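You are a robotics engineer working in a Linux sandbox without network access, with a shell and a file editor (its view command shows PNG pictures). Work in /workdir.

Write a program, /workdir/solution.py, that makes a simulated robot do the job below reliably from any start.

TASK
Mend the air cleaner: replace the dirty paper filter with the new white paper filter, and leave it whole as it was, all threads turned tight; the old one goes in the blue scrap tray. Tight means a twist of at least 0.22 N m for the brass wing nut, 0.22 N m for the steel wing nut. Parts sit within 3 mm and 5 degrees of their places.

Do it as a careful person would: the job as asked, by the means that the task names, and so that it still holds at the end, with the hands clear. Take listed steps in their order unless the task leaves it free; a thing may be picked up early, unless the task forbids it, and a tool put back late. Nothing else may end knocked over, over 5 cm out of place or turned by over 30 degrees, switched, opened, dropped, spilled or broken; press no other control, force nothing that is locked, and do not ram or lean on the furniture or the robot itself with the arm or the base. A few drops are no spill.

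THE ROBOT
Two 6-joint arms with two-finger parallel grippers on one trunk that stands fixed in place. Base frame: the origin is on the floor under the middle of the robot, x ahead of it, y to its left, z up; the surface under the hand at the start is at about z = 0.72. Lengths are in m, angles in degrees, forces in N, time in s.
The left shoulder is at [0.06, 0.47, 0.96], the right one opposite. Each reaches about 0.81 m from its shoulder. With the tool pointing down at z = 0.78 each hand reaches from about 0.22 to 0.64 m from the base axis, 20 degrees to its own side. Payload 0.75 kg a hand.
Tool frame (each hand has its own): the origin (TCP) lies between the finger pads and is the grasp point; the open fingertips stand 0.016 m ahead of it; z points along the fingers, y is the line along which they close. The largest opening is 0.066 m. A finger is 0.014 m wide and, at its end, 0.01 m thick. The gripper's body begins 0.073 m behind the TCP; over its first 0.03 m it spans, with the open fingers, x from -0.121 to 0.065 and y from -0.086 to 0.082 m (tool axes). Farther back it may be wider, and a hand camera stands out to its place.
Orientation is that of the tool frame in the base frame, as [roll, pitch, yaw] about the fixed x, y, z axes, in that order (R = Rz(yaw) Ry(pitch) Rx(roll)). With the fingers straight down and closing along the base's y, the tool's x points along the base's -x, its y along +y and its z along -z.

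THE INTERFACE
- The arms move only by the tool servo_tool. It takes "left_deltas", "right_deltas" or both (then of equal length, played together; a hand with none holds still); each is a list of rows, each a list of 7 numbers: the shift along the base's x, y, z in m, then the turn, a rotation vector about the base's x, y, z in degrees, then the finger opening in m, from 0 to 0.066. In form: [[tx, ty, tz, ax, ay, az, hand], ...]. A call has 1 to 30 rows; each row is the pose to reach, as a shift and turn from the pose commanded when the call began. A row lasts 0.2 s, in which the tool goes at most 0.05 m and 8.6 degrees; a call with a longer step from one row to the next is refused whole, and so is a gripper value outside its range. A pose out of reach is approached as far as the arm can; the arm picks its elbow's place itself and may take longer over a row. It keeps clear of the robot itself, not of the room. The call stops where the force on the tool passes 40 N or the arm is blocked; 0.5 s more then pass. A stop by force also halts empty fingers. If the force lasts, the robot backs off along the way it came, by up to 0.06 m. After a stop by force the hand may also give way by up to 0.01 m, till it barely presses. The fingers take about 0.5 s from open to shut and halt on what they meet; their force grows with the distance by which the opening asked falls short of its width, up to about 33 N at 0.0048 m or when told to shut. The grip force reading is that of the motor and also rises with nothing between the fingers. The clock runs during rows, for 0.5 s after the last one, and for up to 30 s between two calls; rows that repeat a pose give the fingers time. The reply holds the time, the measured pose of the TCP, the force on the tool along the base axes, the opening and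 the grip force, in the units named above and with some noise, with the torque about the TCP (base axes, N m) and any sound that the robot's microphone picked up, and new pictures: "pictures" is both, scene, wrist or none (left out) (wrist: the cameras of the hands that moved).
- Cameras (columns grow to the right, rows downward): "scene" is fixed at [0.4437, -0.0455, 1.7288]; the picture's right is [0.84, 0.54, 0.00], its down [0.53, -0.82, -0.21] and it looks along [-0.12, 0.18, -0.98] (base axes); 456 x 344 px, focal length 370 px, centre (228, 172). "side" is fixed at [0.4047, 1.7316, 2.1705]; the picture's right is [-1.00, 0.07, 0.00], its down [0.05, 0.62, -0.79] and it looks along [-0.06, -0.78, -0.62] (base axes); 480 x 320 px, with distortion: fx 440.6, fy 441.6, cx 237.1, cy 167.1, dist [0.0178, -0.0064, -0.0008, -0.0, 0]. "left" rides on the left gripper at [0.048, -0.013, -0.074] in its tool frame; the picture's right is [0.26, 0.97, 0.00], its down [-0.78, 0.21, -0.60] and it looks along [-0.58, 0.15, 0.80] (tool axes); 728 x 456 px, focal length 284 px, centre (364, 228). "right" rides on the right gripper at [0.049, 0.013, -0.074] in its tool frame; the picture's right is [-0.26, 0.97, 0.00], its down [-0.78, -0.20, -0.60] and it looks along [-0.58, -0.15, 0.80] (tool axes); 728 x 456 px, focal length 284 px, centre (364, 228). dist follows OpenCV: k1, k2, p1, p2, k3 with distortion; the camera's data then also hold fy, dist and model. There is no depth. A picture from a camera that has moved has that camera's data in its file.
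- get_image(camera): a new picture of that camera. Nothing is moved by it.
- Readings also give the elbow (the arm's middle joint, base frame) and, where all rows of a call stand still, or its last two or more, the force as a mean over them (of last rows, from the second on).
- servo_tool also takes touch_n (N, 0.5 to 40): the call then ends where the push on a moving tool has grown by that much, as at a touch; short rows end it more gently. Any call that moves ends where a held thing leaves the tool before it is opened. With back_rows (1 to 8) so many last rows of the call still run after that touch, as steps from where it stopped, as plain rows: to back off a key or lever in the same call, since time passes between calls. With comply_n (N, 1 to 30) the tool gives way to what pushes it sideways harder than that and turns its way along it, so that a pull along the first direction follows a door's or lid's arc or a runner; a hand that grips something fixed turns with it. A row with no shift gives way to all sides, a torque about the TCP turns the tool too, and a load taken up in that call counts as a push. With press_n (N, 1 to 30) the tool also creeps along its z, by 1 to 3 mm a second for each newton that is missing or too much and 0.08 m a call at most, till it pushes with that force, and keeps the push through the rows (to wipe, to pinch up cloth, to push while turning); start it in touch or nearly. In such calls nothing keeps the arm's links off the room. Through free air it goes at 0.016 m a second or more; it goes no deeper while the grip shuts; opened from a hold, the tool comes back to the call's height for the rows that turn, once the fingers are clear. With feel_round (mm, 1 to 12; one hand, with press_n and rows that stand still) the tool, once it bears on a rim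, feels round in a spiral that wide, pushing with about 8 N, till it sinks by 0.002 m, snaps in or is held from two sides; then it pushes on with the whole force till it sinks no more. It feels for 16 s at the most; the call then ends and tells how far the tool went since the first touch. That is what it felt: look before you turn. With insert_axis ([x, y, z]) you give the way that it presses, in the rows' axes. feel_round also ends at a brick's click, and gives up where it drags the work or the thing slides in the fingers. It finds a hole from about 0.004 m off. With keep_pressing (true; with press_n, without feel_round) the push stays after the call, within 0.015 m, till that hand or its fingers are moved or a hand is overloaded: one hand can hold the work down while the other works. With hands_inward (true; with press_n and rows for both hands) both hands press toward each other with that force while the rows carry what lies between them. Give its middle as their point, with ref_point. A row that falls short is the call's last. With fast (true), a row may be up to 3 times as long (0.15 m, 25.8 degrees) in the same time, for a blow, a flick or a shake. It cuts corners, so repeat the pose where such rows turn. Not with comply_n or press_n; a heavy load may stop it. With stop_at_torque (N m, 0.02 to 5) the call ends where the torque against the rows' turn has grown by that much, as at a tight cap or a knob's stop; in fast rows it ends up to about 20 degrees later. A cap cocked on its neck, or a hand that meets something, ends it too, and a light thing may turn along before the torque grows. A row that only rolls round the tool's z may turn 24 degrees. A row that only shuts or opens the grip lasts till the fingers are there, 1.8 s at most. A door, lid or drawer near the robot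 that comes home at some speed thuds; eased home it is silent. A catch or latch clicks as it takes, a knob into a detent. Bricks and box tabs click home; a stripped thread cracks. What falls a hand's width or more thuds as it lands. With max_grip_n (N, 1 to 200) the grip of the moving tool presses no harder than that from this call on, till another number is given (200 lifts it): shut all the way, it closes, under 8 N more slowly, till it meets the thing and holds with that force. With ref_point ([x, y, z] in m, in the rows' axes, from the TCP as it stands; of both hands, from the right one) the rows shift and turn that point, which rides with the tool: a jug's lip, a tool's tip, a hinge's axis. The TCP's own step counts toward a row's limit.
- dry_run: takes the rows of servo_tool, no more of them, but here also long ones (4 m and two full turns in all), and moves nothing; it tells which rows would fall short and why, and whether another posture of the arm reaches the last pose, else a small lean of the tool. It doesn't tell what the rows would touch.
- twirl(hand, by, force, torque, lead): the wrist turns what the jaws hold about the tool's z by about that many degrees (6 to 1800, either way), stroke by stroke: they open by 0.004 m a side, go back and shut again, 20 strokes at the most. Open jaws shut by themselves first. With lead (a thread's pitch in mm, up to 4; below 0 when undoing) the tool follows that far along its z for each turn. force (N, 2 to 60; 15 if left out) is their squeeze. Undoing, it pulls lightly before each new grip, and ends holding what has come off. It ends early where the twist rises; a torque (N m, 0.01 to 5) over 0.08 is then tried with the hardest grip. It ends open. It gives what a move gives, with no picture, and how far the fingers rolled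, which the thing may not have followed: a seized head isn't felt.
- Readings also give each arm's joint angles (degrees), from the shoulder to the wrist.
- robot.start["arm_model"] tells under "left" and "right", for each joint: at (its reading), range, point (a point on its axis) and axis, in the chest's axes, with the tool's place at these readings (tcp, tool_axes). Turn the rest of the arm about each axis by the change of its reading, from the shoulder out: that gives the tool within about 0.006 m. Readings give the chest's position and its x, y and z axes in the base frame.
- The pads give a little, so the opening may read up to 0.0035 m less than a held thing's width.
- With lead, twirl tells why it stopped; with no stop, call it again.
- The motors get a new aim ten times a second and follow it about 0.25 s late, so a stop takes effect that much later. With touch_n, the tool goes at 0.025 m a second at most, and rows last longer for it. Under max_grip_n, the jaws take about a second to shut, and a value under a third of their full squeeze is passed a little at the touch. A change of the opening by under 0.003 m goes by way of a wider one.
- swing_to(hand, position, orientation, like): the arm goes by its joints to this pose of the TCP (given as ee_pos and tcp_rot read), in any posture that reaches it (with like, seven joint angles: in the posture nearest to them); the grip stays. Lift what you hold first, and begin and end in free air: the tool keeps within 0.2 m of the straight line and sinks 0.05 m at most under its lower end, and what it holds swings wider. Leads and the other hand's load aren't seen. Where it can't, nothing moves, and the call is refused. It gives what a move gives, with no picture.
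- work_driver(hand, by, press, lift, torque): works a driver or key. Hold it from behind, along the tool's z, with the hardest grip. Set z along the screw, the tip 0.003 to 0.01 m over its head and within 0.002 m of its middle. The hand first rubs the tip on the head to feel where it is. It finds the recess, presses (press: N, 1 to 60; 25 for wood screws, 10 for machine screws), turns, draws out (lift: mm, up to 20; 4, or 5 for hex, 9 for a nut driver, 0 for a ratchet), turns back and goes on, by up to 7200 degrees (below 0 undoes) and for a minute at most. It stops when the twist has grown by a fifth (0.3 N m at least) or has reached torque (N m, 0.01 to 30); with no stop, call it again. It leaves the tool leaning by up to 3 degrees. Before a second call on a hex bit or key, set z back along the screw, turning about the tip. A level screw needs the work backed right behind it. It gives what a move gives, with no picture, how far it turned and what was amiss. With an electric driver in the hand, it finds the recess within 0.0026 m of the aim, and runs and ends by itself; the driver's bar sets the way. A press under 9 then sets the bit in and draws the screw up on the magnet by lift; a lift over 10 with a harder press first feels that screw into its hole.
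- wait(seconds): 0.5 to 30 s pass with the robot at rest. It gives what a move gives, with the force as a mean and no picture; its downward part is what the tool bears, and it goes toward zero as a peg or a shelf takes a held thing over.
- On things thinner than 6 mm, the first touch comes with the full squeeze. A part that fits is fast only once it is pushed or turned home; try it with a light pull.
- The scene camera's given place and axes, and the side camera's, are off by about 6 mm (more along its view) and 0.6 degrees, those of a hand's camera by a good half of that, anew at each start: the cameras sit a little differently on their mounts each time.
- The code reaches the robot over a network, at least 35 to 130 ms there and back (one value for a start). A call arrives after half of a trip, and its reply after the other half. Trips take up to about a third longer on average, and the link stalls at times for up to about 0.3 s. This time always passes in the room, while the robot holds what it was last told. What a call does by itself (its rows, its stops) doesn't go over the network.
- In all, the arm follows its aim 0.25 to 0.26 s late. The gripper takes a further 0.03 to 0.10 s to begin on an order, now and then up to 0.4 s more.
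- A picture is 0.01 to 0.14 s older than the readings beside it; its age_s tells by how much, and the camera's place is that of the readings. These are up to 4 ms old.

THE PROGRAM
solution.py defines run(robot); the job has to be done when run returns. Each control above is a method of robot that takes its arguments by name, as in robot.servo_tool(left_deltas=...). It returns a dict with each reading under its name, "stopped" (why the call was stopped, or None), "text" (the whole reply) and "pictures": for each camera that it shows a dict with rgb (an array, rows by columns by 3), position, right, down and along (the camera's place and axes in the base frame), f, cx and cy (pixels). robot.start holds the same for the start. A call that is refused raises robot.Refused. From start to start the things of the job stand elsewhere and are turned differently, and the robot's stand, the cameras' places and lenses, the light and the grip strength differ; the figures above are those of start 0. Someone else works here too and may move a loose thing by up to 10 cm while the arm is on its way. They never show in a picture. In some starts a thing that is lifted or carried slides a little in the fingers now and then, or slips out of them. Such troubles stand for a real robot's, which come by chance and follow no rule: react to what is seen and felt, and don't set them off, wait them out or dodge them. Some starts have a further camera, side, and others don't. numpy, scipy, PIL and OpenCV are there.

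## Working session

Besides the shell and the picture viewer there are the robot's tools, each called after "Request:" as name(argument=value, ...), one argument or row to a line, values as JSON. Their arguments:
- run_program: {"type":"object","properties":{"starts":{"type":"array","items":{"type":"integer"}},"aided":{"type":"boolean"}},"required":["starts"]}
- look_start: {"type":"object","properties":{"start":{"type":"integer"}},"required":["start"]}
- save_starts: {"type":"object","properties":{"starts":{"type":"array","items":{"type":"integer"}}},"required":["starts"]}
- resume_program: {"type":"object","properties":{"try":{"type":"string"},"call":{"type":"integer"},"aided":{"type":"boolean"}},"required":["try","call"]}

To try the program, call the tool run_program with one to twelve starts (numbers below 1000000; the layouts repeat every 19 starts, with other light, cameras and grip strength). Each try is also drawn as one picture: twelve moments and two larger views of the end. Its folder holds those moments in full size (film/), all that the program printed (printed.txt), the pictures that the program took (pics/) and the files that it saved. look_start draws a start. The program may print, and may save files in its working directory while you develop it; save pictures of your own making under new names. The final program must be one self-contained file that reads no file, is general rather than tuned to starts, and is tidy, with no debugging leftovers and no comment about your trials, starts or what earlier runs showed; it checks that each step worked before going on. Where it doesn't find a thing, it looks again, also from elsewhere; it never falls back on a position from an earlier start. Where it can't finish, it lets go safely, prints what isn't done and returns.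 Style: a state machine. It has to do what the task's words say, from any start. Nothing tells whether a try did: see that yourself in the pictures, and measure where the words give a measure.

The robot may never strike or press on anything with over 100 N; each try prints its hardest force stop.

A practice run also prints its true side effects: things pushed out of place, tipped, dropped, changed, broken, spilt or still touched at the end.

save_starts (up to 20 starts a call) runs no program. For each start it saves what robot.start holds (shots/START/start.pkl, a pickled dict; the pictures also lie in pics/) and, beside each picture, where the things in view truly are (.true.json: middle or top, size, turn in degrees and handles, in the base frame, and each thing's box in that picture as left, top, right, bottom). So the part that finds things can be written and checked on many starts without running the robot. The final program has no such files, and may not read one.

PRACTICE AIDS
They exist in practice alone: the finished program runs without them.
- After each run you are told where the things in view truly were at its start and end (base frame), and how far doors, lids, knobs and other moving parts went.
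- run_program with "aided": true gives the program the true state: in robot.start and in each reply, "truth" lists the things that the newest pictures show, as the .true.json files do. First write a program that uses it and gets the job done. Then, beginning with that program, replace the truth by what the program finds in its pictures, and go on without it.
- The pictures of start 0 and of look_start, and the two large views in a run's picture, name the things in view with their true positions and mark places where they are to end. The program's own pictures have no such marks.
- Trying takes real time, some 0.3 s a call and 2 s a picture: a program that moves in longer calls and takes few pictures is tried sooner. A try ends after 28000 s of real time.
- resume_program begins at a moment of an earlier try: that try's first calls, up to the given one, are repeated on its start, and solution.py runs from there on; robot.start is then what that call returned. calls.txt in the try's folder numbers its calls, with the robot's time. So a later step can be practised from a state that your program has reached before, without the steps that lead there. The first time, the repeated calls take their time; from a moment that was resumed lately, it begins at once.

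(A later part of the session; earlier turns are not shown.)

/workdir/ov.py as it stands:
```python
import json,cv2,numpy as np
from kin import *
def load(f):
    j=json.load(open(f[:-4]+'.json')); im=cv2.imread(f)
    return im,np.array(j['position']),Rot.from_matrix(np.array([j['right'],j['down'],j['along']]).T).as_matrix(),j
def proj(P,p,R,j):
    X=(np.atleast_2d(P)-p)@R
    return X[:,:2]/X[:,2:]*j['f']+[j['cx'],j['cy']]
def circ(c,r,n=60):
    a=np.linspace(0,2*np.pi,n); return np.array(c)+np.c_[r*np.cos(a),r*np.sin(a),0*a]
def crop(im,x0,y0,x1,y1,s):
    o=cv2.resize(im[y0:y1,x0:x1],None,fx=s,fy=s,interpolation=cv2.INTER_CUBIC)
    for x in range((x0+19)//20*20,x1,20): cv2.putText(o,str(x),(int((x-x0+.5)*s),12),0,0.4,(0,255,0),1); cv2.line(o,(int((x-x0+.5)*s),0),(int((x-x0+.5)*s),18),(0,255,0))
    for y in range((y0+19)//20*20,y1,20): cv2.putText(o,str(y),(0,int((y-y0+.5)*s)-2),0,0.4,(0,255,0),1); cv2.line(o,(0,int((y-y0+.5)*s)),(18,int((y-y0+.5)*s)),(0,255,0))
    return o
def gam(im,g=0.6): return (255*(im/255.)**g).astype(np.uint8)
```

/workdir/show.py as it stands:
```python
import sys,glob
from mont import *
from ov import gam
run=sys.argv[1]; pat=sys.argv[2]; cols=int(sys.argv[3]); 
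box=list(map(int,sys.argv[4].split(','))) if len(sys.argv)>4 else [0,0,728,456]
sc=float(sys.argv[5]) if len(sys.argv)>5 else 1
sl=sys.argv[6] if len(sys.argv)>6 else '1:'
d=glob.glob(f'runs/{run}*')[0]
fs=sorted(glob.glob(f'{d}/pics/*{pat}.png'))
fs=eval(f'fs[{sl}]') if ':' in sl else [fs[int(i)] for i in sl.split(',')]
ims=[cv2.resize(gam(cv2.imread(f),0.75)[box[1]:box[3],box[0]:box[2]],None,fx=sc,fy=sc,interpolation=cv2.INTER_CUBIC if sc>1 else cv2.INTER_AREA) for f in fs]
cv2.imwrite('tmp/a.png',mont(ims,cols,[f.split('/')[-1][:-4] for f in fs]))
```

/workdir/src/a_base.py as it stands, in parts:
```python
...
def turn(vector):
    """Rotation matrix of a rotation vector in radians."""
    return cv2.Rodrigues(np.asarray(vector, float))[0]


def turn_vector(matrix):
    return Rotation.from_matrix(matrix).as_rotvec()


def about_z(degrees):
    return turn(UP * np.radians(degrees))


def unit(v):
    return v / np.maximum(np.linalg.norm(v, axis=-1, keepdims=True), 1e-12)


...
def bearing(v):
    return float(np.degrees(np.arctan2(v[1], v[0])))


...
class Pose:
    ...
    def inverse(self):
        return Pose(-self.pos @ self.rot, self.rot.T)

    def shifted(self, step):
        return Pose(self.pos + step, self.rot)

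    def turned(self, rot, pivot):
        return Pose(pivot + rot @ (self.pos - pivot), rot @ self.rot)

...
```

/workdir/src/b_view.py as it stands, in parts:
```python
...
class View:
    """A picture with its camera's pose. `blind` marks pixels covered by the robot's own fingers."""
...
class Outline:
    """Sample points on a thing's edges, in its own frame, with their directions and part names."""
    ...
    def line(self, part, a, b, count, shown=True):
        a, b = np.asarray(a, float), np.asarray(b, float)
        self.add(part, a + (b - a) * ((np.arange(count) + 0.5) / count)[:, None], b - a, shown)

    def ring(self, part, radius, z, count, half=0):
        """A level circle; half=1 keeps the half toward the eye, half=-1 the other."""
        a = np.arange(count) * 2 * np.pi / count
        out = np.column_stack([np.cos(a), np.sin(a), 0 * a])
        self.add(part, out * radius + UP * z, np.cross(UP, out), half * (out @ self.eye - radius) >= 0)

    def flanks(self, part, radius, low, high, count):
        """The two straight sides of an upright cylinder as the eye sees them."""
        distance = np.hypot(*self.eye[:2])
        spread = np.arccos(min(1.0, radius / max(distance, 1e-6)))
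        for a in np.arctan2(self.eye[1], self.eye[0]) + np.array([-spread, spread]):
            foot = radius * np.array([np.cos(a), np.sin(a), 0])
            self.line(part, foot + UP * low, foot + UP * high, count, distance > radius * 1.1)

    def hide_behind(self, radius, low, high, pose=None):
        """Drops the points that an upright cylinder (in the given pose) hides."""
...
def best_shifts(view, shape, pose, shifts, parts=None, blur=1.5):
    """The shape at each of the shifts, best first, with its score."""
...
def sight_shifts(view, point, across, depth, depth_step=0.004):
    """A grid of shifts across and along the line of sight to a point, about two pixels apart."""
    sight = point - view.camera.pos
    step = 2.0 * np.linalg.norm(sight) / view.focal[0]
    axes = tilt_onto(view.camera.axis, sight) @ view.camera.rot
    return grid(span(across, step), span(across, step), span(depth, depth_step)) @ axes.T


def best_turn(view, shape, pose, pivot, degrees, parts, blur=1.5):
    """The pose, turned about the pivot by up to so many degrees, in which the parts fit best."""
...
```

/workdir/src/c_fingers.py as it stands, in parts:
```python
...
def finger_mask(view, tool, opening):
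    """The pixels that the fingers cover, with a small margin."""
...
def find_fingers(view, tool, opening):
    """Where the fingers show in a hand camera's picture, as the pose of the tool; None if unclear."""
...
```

```bash
cd /workdir; cat > src/d_arm.py <<'EOF'


# ---------------------------------------------------------------- arms

JOINTS = [0, 1, 3, 4, 5, 6]
WIDE = 0.066
FINGERS_DOWN = np.diag([-1.0, 1.0, -1.0])


class Trouble(Exception):
    """A step did not do what it should."""


class Chain:
    """An arm's six joints, from the description in the start's readings."""

    def __init__(self, start, side):
        model = start["arm_model"][side]
        chest = Pose(start["chest position"], Rotation.from_matrix(np.transpose(start["chest axes"])).as_matrix())
        self.rest = np.radians(model["at"])[JOINTS]
        self.limits = np.radians(model["range"])[JOINTS].T
        self.points = chest.at(model["point"])[JOINTS]
        self.axes = unit(np.array(model["axis"])[JOINTS] @ chest.rot.T)
        self.tool = chest @ Pose(model["tcp"], Rotation.from_matrix(np.transpose(model["tool_axes"])).as_matrix())
        self.shoulder = self.points[1]

    def forward(self, angles):
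        """The tool's pose at these joint angles, and its motion for each joint's."""
        moved, axes, points = Pose(), [], []
        for axis, point, angle in zip(self.axes, self.points, angles - self.rest):
            axes.append(moved.rot @ axis)
            points.append(moved.at(point))
            moved = moved @ Pose().turned(turn(axis * angle), point)
        tool = moved @ self.tool
        return tool, np.vstack([np.cross(axes, tool.pos - points).T, np.transpose(axes)])

    def solve(self, goal, angles):
        """The joint angles near the given ones that reach a pose, or None."""
        for _ in range(40):
            tool, motion = self.forward(angles)
            error = np.r_[goal.pos - tool.pos, turn_vector(goal.rot @ tool.rot.T)]
            if np.linalg.norm(error) < 2e-6:
                return angles
            step = np.linalg.solve(motion.T @ motion + 1e-6 * np.eye(6), motion.T @ error)
            angles = angles + step * min(1.0, 0.3 / np.abs(step).max())
        return None


class Arm:
    """One arm. Each joint trails its command by an amount that depends on the way it is going; `lag`
    holds that amount for both ways, is added to the commands, and is learnt from the readings."""

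    def __init__(self, link, side):
        self.link, self.side = link, side
        self.chain = Chain(link.robot.start, side)
        self.lag = np.radians([[-0.12, -0.9, -1.2, -0.18, 0.0, -0.15], [0.12, 1.0, -0.4, 0.18, 0.4, 0.15]])
        self.way = np.ones(6, int)
        self.aim = self.pose
        self.opening = WIDE

    def read(self, name):
        return self.link.readings[f"{self.side}_{name}"]

    @property
    def pose(self):
        return Pose(self.read("ee_pos"), Rotation.from_euler("xyz", self.read("tcp_rot"), degrees=True).as_matrix())

    @property
    def angles(self):
        rough = np.radians(self.read("joint angles"))[JOINTS]
        exact = self.chain.solve(self.pose, rough)
        return rough if exact is None else exact

    @property
    def aim_angles(self):
        angles = self.angles
        exact = self.chain.solve(self.aim, angles)
        return angles + self.lag.mean(0) if exact is None else exact

    def send(self, rows, **options):
        rows = [[float(value) for value in row] for row in rows]
        return self.link.call("servo_tool", **{f"{self.side}_deltas": rows, "pictures": "none", **options})

    def play(self, aims, hold=1, **options):
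        """Commands these poses one after the other. Returns why the arm stopped early, or None."""
        steps, last = [], self.aim
        for aim in aims:
            size = max(np.linalg.norm(aim.pos - last.pos) / 0.047,
                       np.degrees(np.linalg.norm(turn_vector(aim.rot @ last.rot.T))) / 8.2)
            count = max(1, int(np.ceil(size)))
            steps += [between(last, aim, (i + 1) / count) for i in range(count)]
            last = aim
        steps += [last] * hold
        while steps:
            batch, steps = steps[:20 if len(steps) > 21 else 21], steps[20 if len(steps) > 21 else 21:]
            first = self.aim
            reply = self.send([[*(aim.pos - first.pos), *np.degrees(turn_vector(aim.rot @ first.rot.T)), self.opening]
                               for aim in batch], **options)
            self.aim = batch[-1]
            if reply["stopped"]:
                self.aim = nearest_on_path([first] + batch, self.pose)
                return reply["stopped"]
        return None

    def follow(self, joint_path, learn=True, **options):
        """Takes the joints along a list of angles."""
        before, command = self.angles, self.aim_angles
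        last, aims, asked = before, [], np.zeros(6, bool)
        for angles in joint_path:
            going = np.abs(angles - last) > np.radians(0.02)
            self.way = np.where(going, angles > last, self.way).astype(int)
            last = np.where(going, angles, last)
            command = np.where(going, angles + self.lag[self.way, range(6)], command)
            asked |= going
            aims.append(self.chain.forward(command)[0])
        stopped = self.play(aims, **options)
        if learn and not stopped:
            change = asked * (command - self.angles - self.lag[self.way, range(6)])
            self.lag[self.way, range(6)] += change
            if np.abs(last - before)[:3].max() > np.radians(4):
                self.lag[1 - self.way, range(6)] += change
            self.lag[1 - self.way, range(6)] = np.where(
                self.way, np.minimum(*self.lag), np.maximum(*self.lag))
        return stopped

    def joint_path(self, poses, step):
        """Joint angles along straight lines through the poses."""
        path, last, angles = [], self.pose, self.angles
        for pose in poses:
            size = max(np.linalg.norm(pose.pos - last.pos) / step,
                       np.degrees(np.linalg.norm(turn_vector(pose.rot @ last.rot.T))) / min(7.5, step * 400))
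            count = max(1, int(np.ceil(size)))
            for i in range(count):
                angles = self.chain.solve(between(last, pose, (i + 1) / count), angles)
                if angles is None or np.any(angles < self.chain.limits[0]) or np.any(angles > self.chain.limits[1]):
                    raise Trouble(f"the {self.side} arm cannot reach {np.round(pose.pos, 3)}")
                path.append(angles)
            last = pose
        return path

    def move(self, *poses, step=0.035, **options):
        return self.follow(self.joint_path(poses, step), **options)

    def settle(self, goal, tolerance=0.0005, rounds=6):
        """Trims the tool onto a pose close by, as far as can be with the light joints at the wrist."""
        weight = np.r_[np.full(3, 1 / 0.0003), np.full(3, 1 / np.radians(0.5))]
        for _ in range(rounds):
            tool, angles = self.pose, self.angles
            error = np.r_[goal.pos - tool.pos, turn_vector(goal.rot @ tool.rot.T)]
            if np.linalg.norm(error[:3] * [1, 1, 0.6]) < tolerance and np.linalg.norm(error[3:]) < np.radians(1.0):
                return True
            motion = self.chain.forward(angles)[1] * weight[:, None]
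            best = None
            for joints in ([3, 4, 5], [2, 3, 4, 5], [0, 3, 4, 5], [0, 2, 3, 4, 5], [1, 3, 4, 5], range(6)):
                step = np.zeros(6)
                step[list(joints)] = np.linalg.lstsq(motion[:, joints], error * weight, rcond=None)[0]
                cost = np.sum((error * weight - motion @ step) ** 2) + (step != 0) @ [1, 3, 1.5, 0, 0, 0]
                if best is None or cost < best[0]:
                    best = cost, step
            if self.follow([angles + best[1]]):
                return False
        return False

    def swing(self, goal):
        """Goes to a pose in free air, which also makes the command known exactly."""
        rot = Rotation.from_matrix(goal.rot).as_euler("xyz", degrees=True)
        self.link.call("swing_to", hand=self.side, position=goal.pos.tolist(), orientation=rot.tolist(),
                       like=list(self.read("joint angles")))
        self.aim = goal

    def grip(self, opening, force=None, rows=2):
        self.opening = opening
        self.send([[0, 0, 0, 0, 0, 0, opening]] * rows, **({} if force is None else {"max_grip_n": force}))
        return self.read("width")

    def roll(self, degrees, pace=23.0, hold=1, **options):
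        """Turns the last joint alone. Returns why it stopped early, or None."""
        count = int(np.ceil(abs(degrees) / pace))
        shares = np.minimum(np.arange(1, count + 1 + hold) / count, 1)
        axis = self.aim.axis
        stopped = self.send([[0, 0, 0, *(axis * degrees * share), self.opening] for share in shares],
                            **options)["stopped"]
        if stopped:
            degrees = np.degrees(turn_vector(self.pose.rot @ self.aim.rot.T) @ axis)
        self.aim = self.aim.turned(turn(axis * np.radians(degrees)), self.aim.pos)
        return stopped


def between(a, b, share):
    return Pose(a.pos + (b.pos - a.pos) * share, turn(turn_vector(b.rot @ a.rot.T) * share) @ a.rot)


def nearest_on_path(path, tool):
    poses = [between(a, b, share) for a, b in zip(path, path[1:]) for share in np.linspace(0, 1, 21)]
    return min(poses, key=lambda pose: np.linalg.norm(pose.pos - tool.pos))


class Link:
    """The robot, with its newest readings."""

    def __init__(self, robot):
        self.robot = robot
        self.readings = dict(robot.start)

    def call(self, name, **arguments):
        try:
            reply = getattr(self.robot, name)(**arguments)
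        except self.robot.Refused as refusal:
            raise Trouble(f"the robot refused {name}: {refusal}") from refusal
        self.readings.update(reply)
        return reply
EOF
cat > devh.py <<'EOF'


# ======== development harness
import pickle, time, os
np.set_printoptions(precision=4,suppress=True,linewidth=200)
LOG=[]
_call=Link.call
def _logged(self,name,**k):
    o=_call(self,name,**k); LOG.append((name,k,{a:b for a,b in o.items() if a!='pictures'})); return o
Link.call=_logged
def extra(o): return ' | '.join(l for l in o['text'].split('\n') if not l.startswith(('left_','right_','time_s','chest','left joints','right joints')))
def show(a,tag=''):
    print(len(LOG),tag,a.read('ee_pos'),a.read('tcp_rot'),'F',a.read('contact_force'),'M',a.read('moment'),'w',a.read('width'),a.read('gripper_force'),'j7',a.read('joint angles')[6],extra(a.link.readings))
def perr(P,G): return np.round((P.pos-G.pos)*1000,1),np.round(np.degrees(turn_vector(P.rot@G.rot.T)),1)
def savelog(): pickle.dump(LOG,open('log.pkl','wb'))
EOF
cat > mk.sh <<'EOF'
#!/bin/bash
# usage: mk.sh tail.py
cd /workdir; cat src/*.py devh.py "$@" > solution.py; python3 -m py_compile solution.py && echo built
EOF
chmod +x mk.sh
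mkdir -p t; cat > t/t1.py <<'EOF'
def run(robot):
    L=Link(robot); a=Arm(L,'left'); t0=time.time()
    a.swing(a.pose); show(a,'swing'); print(np.degrees(a.aim_angles-a.angles))
    rng=np.random.default_rng(0)
    def st(tag,G): print(len(LOG),tag,*perr(a.pose,G),'lag',np.round(np.degrees(a.aim_angles-a.angles),2),a.way)
    for base in ([0.36,0.3,0.95],[0.39,0.02,0.95]):
        az=bearing(np.array(base)-a.chain.shoulder)
        G=Pose(base,about_z(az)@FINGERS_DOWN)
        if base[1]<0.1: G=Pose(base,about_z(az)@turn([0,-0.2,0])@FINGERS_DOWN)
        a.move(G); st('move',G)
        for k in range(7):
            G=G.shifted(rng.normal(size=3)*[0.001,0.003,0.01][k%3]); print('--- new', perr(a.pose,G)[0])
            for i in range(7):
                if a.settle(G,rounds=1): break
                st('   ',G)
        print(np.degrees(a.lag))
    print('real',time.time()-t0,'sim',L.readings['time_s']); savelog()
EOF
./mk.sh t/t1.py
```

```text
built
```

Request:
run_program(
  starts=[4],
  aided=true,
)

```text
start 4: the program ran to its end; ended at 83 s after 84 calls; force stops 0; side effects: none; picture: runs/010_start4/film.png
truly, at the start (base frame, m): white paper filter middle [0.35, 0.269, 0.75], turned -111.0 degrees; air cleaner cover middle [0.355, 0.05, 0.837], turned -90.0 degrees; steel wing nut middle [0.355, 0.05, 0.897], turned -90.0 degrees; scrap top [0.35, -0.15, 0.724], turned -90.0 degrees; air cleaner base middle [0.355, 0.05, 0.81], turned -90.0 degrees; blue scrap tray middle [0.35, -0.15, 0.735], turned -90.0 degrees
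truly, at the end (base frame, m): white paper filter middle [0.35, 0.269, 0.75], turned -111.0 degrees; air cleaner cover middle [0.355, 0.05, 0.837], turned -90.0 degrees; steel wing nut middle [0.355, 0.05, 0.897], turned -90.0 degrees; scrap top [0.35, -0.15, 0.724], turned -90.0 degrees; air cleaner base middle [0.355, 0.05, 0.81], turned -90.0 degrees; blue scrap tray middle [0.35, -0.15, 0.735], turned -90.0 degrees; torch middle [0.595, -0.28, 0.742], turned -90.0 degrees
 0.6 -0.4  0. ] [ 0.3  0.4 -0.1] lag [ 0.18 -0.73 -0.84  0.12  0.18  0.43] [1 1 0 1 0 1]
62     [ 0.7 -0.5  0.1] [0.3 0.4 0. ] lag [ 0.18 -0.76 -0.77  0.22  0.32  0.35] [1 1 0 1 1 1]
63     [-0.5 -0.1 -0.1] [0.5 0.8 0.2] lag [ 0.2  -0.84 -0.61  0.02  0.08 -0.  ] [1 1 0 1 1 0]
--- new [-2.1 -0.8 -1.1]
64     [-0.5 -0.9  1.6] [0.6 0.2 0.1] lag [ 0.12 -0.8  -0.59 -0.02 -0.04 -0.13] [1 1 0 0 1 0]
65     [-0.5 -0.5 -0.6] [0.6 0.1 0. ] lag [ 0.11 -0.76 -0.44 -0.18  0.19 -0.06] [1 1 1 0 0 0]
66     [-0.6 -0.4 -0.9] [0.7 0.2 0. ] lag [ 0.11 -0.81 -0.66 -0.37  0.25  0.44] [1 1 0 0 1 1]
67     [ 0.6  0.3 -0.9] [ 0.9 -0.1  0.5] lag [ 0.12 -0.85 -0.76 -0.17  0.38  0.05] [1 1 0 0 1 1]
68     [-0.8  0.4 -1.2] [0.9 0.3 0.1] lag [ 0.14 -0.88 -0.92 -0.14  0.3  -0.12] [1 1 0 1 1 0]
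69     [ 0.6 -0.2  2.9] [ 0.9 -0.1 -0. ] lag [ 0.12 -0.88 -0.38  0.01 -0.28 -0.03] [1 1 0 0 0 0]
70     [ 0.9 -1.9  3.1] [ 0.4 -0.2  0. ] lag [ 0.11 -0.93  0.24 -0.04 -0.37  0.1 ] [1 1 1 1 0 1]
--- new [ 7.5 -0.6 -4.8]
71     [ 4.6  1.  -8. ] [0.6 0.2 0.5] lag [ 0.62 -3.1   0.69  0.18 -0.3  -0.05] [1 0 1 1 0 1]
72     [ 0.1  4.7 -6.9] [1.1 0.6 0.5] lag [ 0.82 -3.36 -0.01  0.4  -0.01 -0.36] [1 0 1 1 1 0]
73     [-0.2  4.7 -6.5] [1.1 0.6 0.5] lag [ 1.   -3.31 -1.59  0.63  0.19 -0.69] [1 0 0 1 1 0]
74     [-0.3  4.7 -6.4] [1.1 0.6 0.5] lag [ 1.   -3.29 -2.72  1.36  0.28 -1.34] [1 0 0 1 1 0]
75     [-0.8  2.6 -3.7] [ 0.6  0.7 -0.5] lag [ 1.03 -3.25 -3.43  1.49  0.31 -0.91] [1 0 0 1 1 0]
76     [-0.9  2.3 -3.3] [ 0.5  0.6 -0.6] lag [ 1.19 -3.21 -4.06 -0.39 -0.31  0.76] [1 0 0 0 0 1]
77     [-3.1 -1.  -1.3] [-0.8  1.9 -0.2] lag [ 1.42 -3.25 -4.21 -0.12 -0.44  1.26] [1 0 0 1 0 1]
--- new [-4.6  0.3 -2.8]
78     [-1.  -0.9  1.6] [-1.1  0.7 -0.2] lag [ 1.49 -3.19 -4.04 -1.68 -0.58  1.85] [1 0 0 0 0 1]
79     [-0.9 -0.9  2. ] [-1.1  0.7 -0.2] lag [ 1.81 -3.2   0.37 -2.97 -0.92  2.44] [1 0 1 0 0 1]
80     [-0.7 -1.1  2.6] [-1.1  0.5 -0.2] lag [ 2.09 -3.18  0.8  -4.15 -1.24  2.97] [1 0 1 0 0 1]
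81     [-0.6 -1.2  3. ] [-1.1  0.5 -0.2] lag [ 2.37 -3.21  1.4  -5.32 -1.7   3.49] [1 0 1 0 0 1]
82     [-0.6 -1.   3.1] [-1.2  0.5 -0.2] lag [ 2.67 -3.08  1.73 -6.5  -1.9   4.03] [1 0 1 0 0 1]
83     [-0.5 -1.1  3.5] [-1.2  0.5 -0.3] lag [ 2.97 -3.11  2.43 -7.71 -2.47  4.69] [1 0 1 0 0 1]
84     [-0.6 -1.2  3.7] [-1.2  0.5 -0.3] lag [ 3.26 -3.12  3.11 -8.91 -3.02  5.33] [1 0 1 0 0 1]
[[-0.1392 -3.3616 -4.0427 -8.9078 -3.0165 -0.911 ]
 [ 3.2624 -0.0535  3.1122 -0.1211  0.3069  5.3274]]
real 95.47430753707886 sim 83.0
```

```bash
cd /workdir; cat runs/010_start4/printed.txt | cut -c1-150
```

```text
1 swing [0.37, 0.1954, 1.0297] [179.4, -0.6, 179.9] F [-0.5, -0.3, 3.4] M [0.03, 0.0, -0.01] w 0.0659 0.0 j7 41.4 
[-0.0247 -0.1332 -0.0073  0.0083 -0.0006 -0.0242]
2 move [ 1.4  1.  -4.7] [0.2 0.8 0.1] lag [ 0.25 -1.85 -0.19 -0.03 -0.06  0.16] [0 0 1 1 0 0]
--- new [ 1.3  1.1 -5.3]
3     [-0.5  1.1 -2.1] [ 0.1  0.8 -0.1] lag [ 0.16 -2.17 -0.23  0.34  0.14 -0.  ] [0 0 1 1 1 0]
4     [-0.2 -1.4  2.1] [-1.   0.1  0.1] lag [ 0.18 -1.83 -0.24 -0.1   0.07  0.05] [0 0 1 1 0 0]
5     [-0.8 -1.9  1.1] [ 0.  -0.6 -0.4] lag [-0.02 -1.79 -0.03 -0.07 -0.1   0.19] [1 0 1 0 0 1]
6     [-0.4 -1.2 -0.2] [-0.3 -0.7 -0.1] lag [-0.28 -1.75 -0.13  0.05  0.12 -0.25] [0 0 1 1 0 0]
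7     [-0.   1.2 -0.3] [-0.1 -0.5  0.2] lag [ 0.04 -1.74 -0.17 -0.33  0.04  0.37] [0 0 1 0 1 1]
8     [0.4 0.8 0.1] [-0.2 -0.6  0. ] lag [ 0.07 -1.74 -0.08  0.26 -0.1  -0.33] [0 0 1 1 0 0]
9     [0.1 0.3 0.1] [-0.2 -0.6 -0.1] lag [-0.02 -1.74 -0.09  0.54 -0.1  -0.47] [0 0 1 1 0 0]
--- new [-0.2  1.9 -1. ]
10     [ 1.1 -1.6  1.9] [-1.  -0.8 -0.2] lag [-0.07 -1.68 -0.69  0.36  0.09 -0.3 ] [0 0 0 1 1 0]
11     [ 1.3  0.3 -0.4] [-0.3 -0.4  0. ] lag [-0.02 -0.09 -0.6  -0.16  0.24  0.33] [0 1 0 0 1 1]
12     [ 0.4 -0.6 -0.3] [-0.3  0.4  0.1] lag [ 0.01 -0.46 -0.31  0.2  -0.16 -0.35] [0 1 0 1 1 0]
13     [ 0.7 -0.5 -0.2] [-0.3  0.3 -0.3] lag [-0.01 -0.43 -0.33 -0.16  0.08 -0.11] [0 1 0 0 1 0]
14     [ 0.6 -0.4 -0.3] [-0.2  0.4  0. ] lag [-0.   -0.47 -0.29 -0.2   0.22  0.31] [0 1 0 0 1 1]
15     [ 0.4 -0.3 -0.4] [-0.2  0.5  0. ] lag [-0.   -0.5  -0.28 -0.22  0.31 -0.15] [0 1 0 0 1 0]
16     [ 0.3 -0.1 -0.5] [-0.2  0.5  0.1] lag [ 0.02 -0.47 -0.45 -0.25  0.58 -0.25] [0 1 0 0 1 0]
--- new [-12.8  -9.5   6.5]
17     [-0.8  3.1 -0.9] [0.2 0.2 0.2] lag [ 0.01 -0.02 -0.71 -0.14 -0.25 -0.25] [0 1 0 0 0 0]
18     [ 0.5  1.  -1. ] [-0.2 -0.1  0.2] lag [ 0.25 -0.1  -0.82  0.09 -0.06  0.36] [1 1 0 1 0 1]
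19     [-0.7  0.7 -1. ] [-0.2  0.4 -0.2] lag [ 0.28 -0.19 -0.91  0.11  0.47 -0.07] [1 1 0 1 1 0]
20     [-1.3 -0.9  1.6] [-0.4  0.6 -0.2] lag [ 0.11 -0.11 -0.68 -0.02 -0.1   0.4 ] [1 1 0 1 1 1]
21     [-0.1  0.2 -0.7] [-0.2  0.1  0.3] lag [ 0.14 -0.17 -0.19 -0.16 -0.03  0.09] [1 1 1 0 0 1]
--- new [ 1.2  0.8 -0.7]
22     [ 0.5  0.4 -0.1] [-0.1  0.3  0.1] lag [ 0.45 -0.17 -0.71 -0.37  0.06  0.24] [1 1 0 0 1 1]
23     [ 0.1 -1.1  0.3] [-0.1  0.3 -0.2] lag [ 0.2  -0.2  -0.58  0.14  0.03 -0.22] [1 1 0 1 1 0]
24     [ 1.1 -0.1 -0. ] [ 0.5  0.2 -0.4] lag [ 0.13 -0.41 -0.38 -0.11  0.02  0.43] [1 1 0 0 1 1]
25     [0.3 0.2 0.2] [0.6 0.4 0.1] lag [ 0.12 -0.37 -0.39  0.28  0.06  0.23] [1 1 0 1 1 1]
--- new [7.3 0.8 3.9]
26     [ 0.6 -1.5  1.9] [-0.2  0.2  0. ] lag [ 0.44 -1.97  0.39 -0.05 -0.58  0.31] [1 0 1 1 0 1]
27     [-0.5 -1.6 -0.1] [-0.2  0.1 -0.1] lag [ 0.28 -1.9   0.27 -0.32 -0.33  0.3 ] [1 0 1 0 0 1]
28     [-0.8  0.1  0.2] [ 0.4 -0.  -0.2] lag [ 0.16 -1.8   0.21 -0.16 -0.1   0.28] [1 0 1 0 1 1]
29     [-0.7  0.4 -0.1] [ 0.5 -0.2 -0.2] lag [ 0.15 -1.75  0.09 -0.13 -0.39  0.42] [1 0 1 0 0 1]
30     [-0.  -0.9  0. ] [ 0.1 -0.7  0.2] lag [ 0.08 -1.54 -0.16 -0.14  0.1   0.14] [1 0 1 1 0 1]
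31     [-0.5 -1.3  0. ] [-0.1 -0.5 -0.3] lag [-0.33 -1.55 -0.14  0.08  0.11 -0.38] [0 0 1 1 1 0]
32     [0.8 1.  0. ] [-0.1 -0.5 -0.3] lag [-0.23 -1.56 -0.12  0.28  0.16 -0.1 ] [0 0 1 1 1 0]
--- new [8.1 6.5 3.2]
33     [-2.  -0.7 -0.7] [ 0.1  0.3 -0.4] lag [ 0.22 -1.41 -0.07  0.16  0.33  0.33] [1 0 1 1 1 1]
34     [-1.5  0.2 -0.9] [0.4 0.1 0. ] lag [ 0.16 -1.43 -0.88 -0.2  -0.02  0.25] [1 0 0 0 0 1]
35     [ 0.5 -0.5  1. ] [ 0.5 -0.3 -0.2] lag [ 0.05 -1.46 -0.64 -0.04 -0.22  0.24] [1 0 0 0 0 1]
36     [ 0.7 -0.5  1.1] [-0.1 -0.   0.4] lag [-0.18 -1.42  0.1   0.05 -0.26 -0.45] [0 0 1 1 0 0]
37     [ 0.7 -0.   0.5] [-0.  -0.1  0. ] lag [-0.17 -1.43  0.2   0.03 -0.25 -0.5 ] [0 0 1 0 0 0]
38     [0.6 0.2 0.5] [-0.  -0.1  0. ] lag [-0.15 -1.39  0.26  0.15 -0.24 -0.56] [0 0 1 1 0 0]
39     [ 0.3  0.2 -0.4] [-0.1 -0.  -0.4] lag [-0.11 -1.42  0.2   0.17 -0.1  -0.18] [0 0 1 1 0 0]
--- new [-0.1 -0.9 -0.3]
40     [-0.6  0.6 -0.4] [0.1 0.2 0. ] lag [ 0.   -1.4   0.16 -0.1   0.14  0.38] [0 0 1 0 1 1]
41     [-0.1  0.3  0.1] [-0.   0.1 -0.3] lag [ 0.06 -1.41 -0.61  0.14 -0.22  0.15] [0 0 0 1 0 0]
[[-0.1841 -1.9738 -0.6139 -0.103  -0.2229  0.1524]
 [ 0.2196 -0.02    0.2006  0.1434  0.1387  0.3785]]
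42 move [-1.   1.5 -4.1] [0.3 0.4 0.4] lag [ 0.23 -0.05 -1.28 -0.12  0.38 -0.28] [1 1 0 0 1 0]
--- new [-2.4  2.2 -4.5]
43     [ 1.2 -1.   0. ] [ 0.  -0.5 -0.3] lag [ 0.21 -0.53 -0.44  0.06 -0.43 -0.01] [1 1 0 0 0 0]
44     [-1.   0.4 -0.4] [ 0.3  0.1 -0.2] lag [ 0.22 -0.44 -0.6  -0.04  0.28  0.28] [1 1 0 1 1 1]
45     [ 0.1 -1.  -0.1] [-0.1 -0.1  0.2] lag [ 0.23 -0.45 -0.57 -0.23 -0.21  0.2 ] [1 1 0 0 0 1]
46     [-0.5  0.8 -0.5] [ 0.5  0.  -0.1] lag [ 0.2  -0.52 -0.47 -0.12 -0.11  0.08] [1 1 0 0 1 0]
47     [-0.7 -0.4 -0.3] [ 0.3  0.1 -0. ] lag [ 0.18 -0.56 -0.38 -0.2  -0.33  0.26] [1 1 0 1 0 1]
48     [-0.6 -0.5 -0.3] [ 0.3  0.1 -0. ] lag [ 0.18 -0.59 -0.32 -0.42 -0.39  0.36] [1 1 0 0 0 1]
49     [ 1.1  0.7 -0.6] [ 0.6 -0.5  0.4] lag [ 0.12 -0.53 -0.51  0.16 -0.18 -0.11] [1 1 0 0 0 1]
--- new [-1.6  0.4  1.7]
50     [ 1.4 -0.3  2.1] [-0.3 -0.3  0.5] lag [-0.14 -0.6   0.05  0.35 -0.61 -0.57] [0 1 1 1 0 0]
51     [ 1.4 -0.5 -0.4] [-0.6 -0.1 -0.4] lag [ 0.06 -0.61 -0.06 -0.01 -0.11  0.07] [0 1 1 1 0 0]
52     [ 0.2 -0.1 -0.5] [-0.1 -0.3 -0.5] lag [ 0.21 -0.6  -0.58  0.08  0.11  0.56] [1 1 0 0 1 1]
--- new [ 9.4  4.5 -2.7]
53     [-0.4  0.3  0.9] [0.3 0.4 0.3] lag [ 0.25 -0.52 -0.55 -0.07 -0.03  0.29] [1 1 0 0 1 1]
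54     [-0.1 -0.2 -1.7] [0.2 0.3 0. ] lag [ 0.23 -0.64 -0.18 -0.07  0.07 -0.01] [1 1 1 0 0 0]
55     [ 0.  -0.7  0.9] [0.2 0.3 0. ] lag [ 0.2  -0.7  -0.28 -0.12 -0.06 -0.07] [1 1 0 0 1 0]
56     [ 0.1 -0.9  0.8] [0.2 0.3 0. ] lag [ 0.2  -0.76  0.05 -0.24 -0.08 -0.1 ] [1 1 1 0 1 0]
57     [ 0.  -0.3  0.5] [ 0.4  0.3 -0.2] lag [ 0.21 -0.71  0.05 -0.32  0.01  0.18] [1 1 1 0 1 0]
--- new [ 1.  -0.1  0.6]
58     [-0.7  0.7 -2.4] [ 0.6  0.8 -0.1] lag [ 0.21 -0.78 -0.24  0.03  0.05  0.35] [1 1 1 1 1 1]
59     [-1.   1.3 -2.6] [ 0.8  0.9 -0.1] lag [ 0.23 -0.79 -0.7  -0.38  0.05  0.42] [1 1 0 0 1 1]
60     [ 0.4  1.  -0.3] [ 0.8  0.4 -0.1] lag [ 0.19 -0.76 -0.8   0.01 -0.04  0.42] [1 1 0 0 1 1]
61     [ 0.6 -0.4  0. ] [ 0.3  0.4 -0.1] lag [ 0.18 -0.73 -0.84  0.12  0.18  0.43] [1 1 0 1 0 1]
62     [ 0.7 -0.5  0.1] [0.3 0.4 0. ] lag [ 0.18 -0.76 -0.77  0.22  0.32  0.35] [1 1 0 1 1 1]
63     [-0.5 -0.1 -0.1] [0.5 0.8 0.2] lag [ 0.2  -0.84 -0.61  0.02  0.08 -0.  ] [1 1 0 1 1 0]
--- new [-2.1 -0.8 -1.1]
64     [-0.5 -0.9  1.6] [0.6 0.2 0.1] lag [ 0.12 -0.8  -0.59 -0.02 -0.04 -0.13] [1 1 0 0 1 0]
65     [-0.5 -0.5 -0.6] [0.6 0.1 0. ] lag [ 0.11 -0.76 -0.44 -0.18  0.19 -0.06] [1 1 1 0 0 0]
66     [-0.6 -0.4 -0.9] [0.7 0.2 0. ] lag [ 0.11 -0.81 -0.66 -0.37  0.25  0.44] [1 1 0 0 1 1]
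67     [ 0.6  0.3 -0.9] [ 0.9 -0.1  0.5] lag [ 0.12 -0.85 -0.76 -0.17  0.38  0.05] [1 1 0 0 1 1]
68     [-0.8  0.4 -1.2] [0.9 0.3 0.1] lag [ 0.14 -0.88 -0.92 -0.14  0.3  -0.12] [1 1 0 1 1 0]
69     [ 0.6 -0.2  2.9] [ 0.9 -0.1 -0. ] lag [ 0.12 -0.88 -0.38  0.01 -0.28 -0.03] [1 1 0 0 0 0]
70     [ 0.9 -1.9  3.1] [ 0.4 -0.2  0. ] lag [ 0.11 -0.93  0.24 -0.04 -0.37  0.1 ] [1 1 1 1 0 1]
--- new [ 7.5 -0.6 -4.8]
71     [ 4.6  1.  -8. ] [0.6 0.2 0.5] lag [ 0.62 -3.1   0.69  0.18 -0.3  -0.05] [1 0 1 1 0 1]
72     [ 0.1  4.7 -6.9] [1.1 0.6 0.5] lag [ 0.82 -3.36 -0.01  0.4  -0.01 -0.36] [1 0 1 1 1 0]
73     [-0.2  4.7 -6.5] [1.1 0.6 0.5] lag [ 1.   -3.31 -1.59  0.63  0.19 -0.69] [1 0 0 1 1 0]
74     [-0.3  4.7 -6.4] [1.1 0.6 0.5] lag [ 1.   -3.29 -2.72  1.36  0.28 -1.34] [1 0 0 1 1 0]
75     [-0.8  2.6 -3.7] [ 0.6  0.7 -0.5] lag [ 1.03 -3.25 -3.43  1.49  0.31 -0.91] [1 0 0 1 1 0]
76     [-0.9  2.3 -3.3] [ 0.5  0.6 -0.6] lag [ 1.19 -3.21 -4.06 -0.39 -0.31  0.76] [1 0 0 0 0 1]
77     [-3.1 -1.  -1.3] [-0.8  1.9 -0.2] lag [ 1.42 -3.25 -4.21 -0.12 -0.44  1.26] [1 0 0 1 0 1]
--- new [-4.6  0.3 -2.8]
78     [-1.  -0.9  1.6] [-1.1  0.7 -0.2] lag [ 1.49 -3.19 -4.04 -1.68 -0.58  1.85] [1 0 0 0 0 1]
79     [-0.9 -0.9  2. ] [-1.1  0.7 -0.2] lag [ 1.81 -3.2   0.37 -2.97 -0.92  2.44] [1 0 1 0 0 1]
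80     [-0.7 -1.1  2.6] [-1.1  0.5 -0.2] lag [ 2.09 -3.18  0.8  -4.15 -1.24  2.97] [1 0 1 0 0 1]
81     [-0.6 -1.2  3. ] [-1.1  0.5 -0.2] lag [ 2.37 -3.21  1.4  -5.32 -1.7   3.49] [1 0 1 0 0 1]
82     [-0.6 -1.   3.1] [-1.2  0.5 -0.2] lag [ 2.67 -3.08  1.73 -6.5  -1.9   4.03] [1 0 1 0 0 1]
83     [-0.5 -1.1  3.5] [-1.2  0.5 -0.3] lag [ 2.97 -3.11  2.43 -7.71 -2.47  4.69] [1 0 1 0 0 1]
84     [-0.6 -1.2  3.7] [-1.2  0.5 -0.3] lag [ 3.26 -3.12  3.11 -8.91 -3.02  5.33] [1 0 1 0 0 1]
[[-0.1392 -3.3616 -4.0427 -8.9078 -3.0165 -0.911 ]
 [ 3.2624 -0.0535  3.1122 -0.1211  0.3069  5.3274]]
real 95.47430753707886 sim 83.0
```

```bash
cd /workdir; python3 show.py 007_start9 left 3 200,0,540,330 1.5 1,3,5,7,9,11
```

```text
(no output)
```

View /workdir/tmp/a.png

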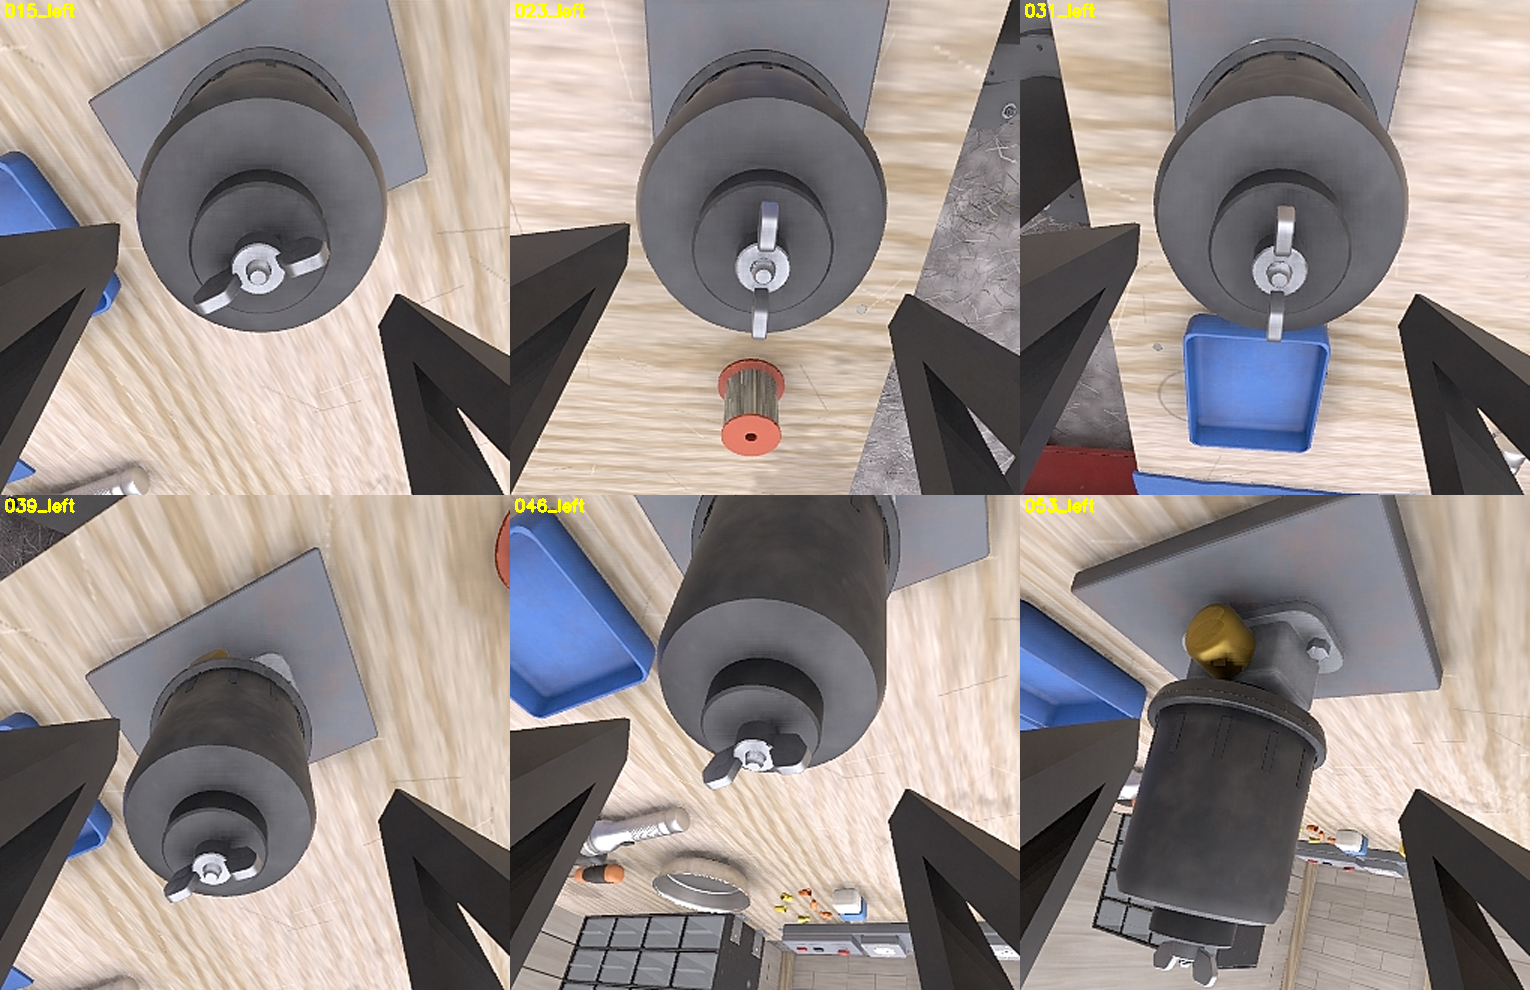

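```bash
cd /workdir; cat > src/e_eye.py <<'EOF'


class HandCamera:
    """A hand's camera. Its true place on the hand is measured from where the fingers show."""

    def __init__(self, arm):
        self.arm = arm
        view = View(arm.link.robot.start["pictures"][arm.side])
        self.given = self.mount = arm.pose.inverse() @ view.camera
        fingers = find_fingers(view, arm.pose, arm.read("width"))
        if fingers is not None:
            self.mount = fingers.inverse() @ view.camera

    def look(self):
        side = self.arm.side
        view = View(self.arm.link.call("get_image", camera=side)["pictures"][side])
        view.tool = view.camera @ self.given.inverse()
        view.camera = view.tool @ self.mount
        view.blind = finger_mask(view, view.tool, self.arm.read("width"))
        return view
EOF
cat >> devh.py <<'EOF'
Link.__getstate__=lambda s:{'readings':{k:v for k,v in s.readings.items() if k!='pictures'}}
BASE=[0]
def ckpt(name,obj):
    n=BASE[0]+len(LOG); pickle.dump((n,obj),open(f'ck_{name}.pkl','wb')); print('CHECKPOINT',name,n)
def restore(robot,run,name):
    import glob
    n,obj=pickle.load(open(glob.glob(f'/workdir/runs/{run}*/ck_{name}.pkl')[0],'rb')); BASE[0]=n
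    L=obj['L'] if isinstance(obj,dict) else obj.link
    L.robot=robot; return obj
def truth(L,name):
    for t in L.readings.get('truth',[]):
        if name in t['name']: return t
def ptruth(L,*names):
    for n in names:
        t=truth(L,n)
        if t: print('     truth',t['name'],t.get('centre'),'yaw',t.get('yaw'),'tilt',t.get('tilt'),t.get('size'),t.get('foot_top_z'))
def cleaner0(eye):
    g=dict(zp=0.012,rf=0.045,zf=0.07,rc=0.0374,rs=0.038,zc=0.1524,rk=0.0195)
    o=Outline(eye)
    c=np.array([[1,1],[-1,1],[-1,-1],[1,-1]])*[0.08,0.06]
    for a,b in zip(c,np.roll(c,-1,0)):
        out=unit(np.array([b[1]-a[1],a[0]-b[0]])); z=0 if (eye[:2]-a)@out>0 else g['zp']
        o.line('plate' if z else 'plate0',[*a,z],[*b,z],20)
    o.ring('flange',g['rf'],g['zf'],60)
    o.ring('top',g['rc'],g['zc'],70)
    o.flanks('side',g['rs'],0.085,0.14,10)
    o.ring('knob',g['rk'],0.168,40)
    o.ring('knobfoot',g['rk'],g['zc'],40,1)
    o.hide_behind(g['rf'],g['zf']-0.006,g['zf']); o.hide_behind(g['rc'],g['zf'],g['zc']); o.hide_behind(g['rk'],g['zc'],0.168)
    return o
def locate0(v,prior,shape=cleaner0):
    piv=np.array([0,0,0.16])
    S,sc=best_shifts(v,shape,prior,sight_shifts(v,prior.at(piv),0.02,0.02),['top','knob'])
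    P,_=fit(v,shape,prior.shifted(S[0]),piv,0.01,0.01,parts=['top','knob'],reaches=(4,3))
    P=best_turn(v,shape,P,piv,7,['plate','plate0','flange','side'])
    return fit(v,shape,P,piv,0.01,4)
EOF
cat > t/t2.py <<'EOF'
def run(robot):
    L=Link(robot); a=Arm(L,'left'); cam=HandCamera(a); t0=time.time()
    b=truth(L,'base'); S=Pose([*b['centre'][:2],0.72],about_z(b['yaw']))
    a.swing(a.pose)
    def at(z,yaw=90): return S@Pose([0,0,z],about_z(yaw)@FINGERS_DOWN)
    a.move(at(0.22),hold=2)
    for k in range(2):
        S,sup=locate0(cam.look(),S); print(S.pos,np.degrees(turn_vector(S.rot)),sup)
        a.move(at(0.21)); a.settle(at(0.21),0.001,3)
    a.move(at(0.189),step=0.01); a.settle(at(0.189),0.001,3); show(a)
    v=cam.look(); ptruth(L,'steel')
    ckpt('a',dict(L=L,a=a,cam=cam,S=S))
    for k in range(8):
        a.grip(0.0,20,rows=2); show(a,'grip')
        a.roll(-180); show(a,'roll')
        a.grip(0.052,rows=1)
        a.roll(180); cam.look(); ptruth(L,'steel','cover')
    ckpt('b',dict(L=L,a=a,cam=cam,S=S))
    print('real',time.time()-t0,'sim',L.readings['time_s']); savelog()
EOF
./mk.sh t/t2.py
```

```text
built
```

Request:
run_program(
  starts=[9],
  aided=true,
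)

```text
start 9: the program crashed; ended at 18 s after 14 calls; force stops 0; side effects: none; picture: runs/011_start9/film.png
truly, at the start (base frame, m): white paper filter middle [0.396, 0.347, 0.75], turned 94.0 degrees; air cleaner cover middle [0.405, 0.15, 0.837], turned -90.0 degrees; steel wing nut middle [0.405, 0.15, 0.897], turned -90.0 degrees; scrap top [0.4, -0.05, 0.724], turned -90.0 degrees; blue scrap tray middle [0.4, -0.05, 0.735], turned -90.0 degrees; air cleaner base middle [0.405, 0.15, 0.81], turned -90.0 degrees; torch middle [0.645, -0.18, 0.742], turned -90.0 degrees
truly, at the end (base frame, m): white paper filter middle [0.396, 0.347, 0.75], turned 94.0 degrees; air cleaner cover middle [0.405, 0.15, 0.837], turned -90.0 degrees; steel wing nut middle [0.405, 0.15, 0.897], turned -90.0 degrees; scrap top [0.4, -0.05, 0.724], turned -90.0 degrees; air cleaner base middle [0.405, 0.15, 0.81], turned -90.0 degrees; blue scrap tray middle [0.4, -0.05, 0.735], turned -90.0 degrees; torch middle [0.645, -0.18, 0.742], turned -90.0 degrees
[0.4085 0.1553 0.7193] [  1.3555   0.9103 -92.046 ] {'knobfoot': 0.8, 'flange': 0.9166666666666666, 'plate': 0.8888888888888888, 'side': 0.45, 'knob': 0.875, 'top': 0.9, 'all': 0.8457943925233645}
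[0.4079 0.1552 0.7193] [  1.3136   1.0091 -92.1709] {'knobfoot': 0.6666666666666666, 'flange': 1.0, 'plate': 0.9230769230769231, 'side': 0.55, 'knob': 0.9, 'top': 0.8857142857142857, 'all': 0.8605769230769231}
13  [0.4074, 0.15, 0.9075] [178.6, -0.1, 178.0] F [-3.5, 3.8, -0.6] M [-0.19, -0.1, -0.01] w 0.0662 0.0 j7 41.3 
     truth steel wing nut [0.405, 0.15, 0.897] yaw -90.0 tilt 0 [0.037, 0.015, 0.018] [0.888, 0.906]
Traceback (most recent call last):
  File "solution.py", line 613, in run
    ckpt('a',dict(L=L,a=a,cam=cam,S=S))
    ~~~~^^^^^^^^^^^^^^^^^^^^^^^^^^^^^^^
  File "solution.py", line 569, in ckpt
    n=BASE[0]+len(LOG); pickle.dump((n,obj),open(f'ck_{name}.pkl','wb')); print('CHECKPOINT',name,n)
                        ~~~~~~~~~~~^^^^^^^^^^^^^^^^^^^^^^^^^^^^^^^^^^^^^
_pickle.PicklingError: Can't pickle <class '<run_path>.Link'>: import of module '<run_path>' failed
```

```bash
cd /workdir; d=$(ls -d runs/* | tail -1); echo $d; cat $d/printed.txt | cut -c1-220; tail -5 $d/calls.txt | cut -c1-200
```

```text
runs/011_start9
[0.4085 0.1553 0.7193] [  1.3555   0.9103 -92.046 ] {'knobfoot': 0.8, 'flange': 0.9166666666666666, 'plate': 0.8888888888888888, 'side': 0.45, 'knob': 0.875, 'top': 0.9, 'all': 0.8457943925233645}
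[0.4079 0.1552 0.7193] [  1.3136   1.0091 -92.1709] {'knobfoot': 0.6666666666666666, 'flange': 1.0, 'plate': 0.9230769230769231, 'side': 0.55, 'knob': 0.9, 'top': 0.8857142857142857, 'all': 0.8605769230769231}
13  [0.4074, 0.15, 0.9075] [178.6, -0.1, 178.0] F [-3.5, 3.8, -0.6] M [-0.19, -0.1, -0.01] w 0.0662 0.0 j7 41.3 
     truth steel wing nut [0.405, 0.15, 0.897] yaw -90.0 tilt 0 [0.037, 0.015, 0.018] [0.888, 0.906]
Traceback (most recent call last):
  File "solution.py", line 613, in run
    ckpt('a',dict(L=L,a=a,cam=cam,S=S))
    ~~~~^^^^^^^^^^^^^^^^^^^^^^^^^^^^^^^
  File "solution.py", line 569, in ckpt
    n=BASE[0]+len(LOG); pickle.dump((n,obj),open(f'ck_{name}.pkl','wb')); print('CHECKPOINT',name,n)
                        ~~~~~~~~~~~^^^^^^^^^^^^^^^^^^^^^^^^^^^^^^^^^^^^^
_pickle.PicklingError: Can't pickle <class '<run_path>.Link'>: import of module '<run_path>' failed
10 15.1 s servo_tool
11 16.1 s servo_tool
12 17.1 s servo_tool
13 18.1 s servo_tool
14 18.1 s get_image
```

```bash
cd /workdir; python3 - <<'EOF'
s=open('devh.py').read()
s=s.replace("""    n=BASE[0]+len(LOG); pickle.dump((n,obj),open(f'ck_{name}.pkl','wb')); print('CHECKPOINT',name,n)""","""    n=BASE[0]+len(LOG)
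    with open(f'ck_{name}.pkl','wb') as f: _P(f).dump((n,obj))
    print('CHECKPOINT',name,n)""")
s=s.replace("n,obj=pickle.load(open(glob.glob(f'/workdir/runs/{run}*/ck_{name}.pkl')[0],'rb')); BASE[0]=n","n,obj=_U(open(glob.glob(f'/workdir/runs/{run}*/ck_{name}.pkl')[0],'rb')).load(); BASE[0]=n")
s=s.replace("BASE=[0]\n","""BASE=[0]
_G=globals()
class _P(pickle.Pickler):
    def persistent_id(s,o):
        if callable(o) and hasattr(o,'__name__') and _G.get(o.__name__) is o and getattr(o,'__module__','')==_G['__name__']: return o.__name__
class _U(pickle.Unpickler):
    def persistent_load(s,n): return _G[n]
""")
s=s.replace("print(len(LOG),tag,a.read","print(BASE[0]+len(LOG),tag,a.read")
open('devh.py','w').write(s)
EOF
./mk.sh t/t2.py; python3 - <<'EOF'
import runpy
g=runpy.run_path('/workdir/solution.py')
import os; os.chdir('/tmp')
P=g['Pose']([1,2,3])
g['ckpt']('x',dict(P=P))
print(g['_U'](open('ck_x.pkl','rb')).load()[1]['P'].pos)
EOF
```

```text
built
CHECKPOINT x 0
[1. 2. 3.]
```

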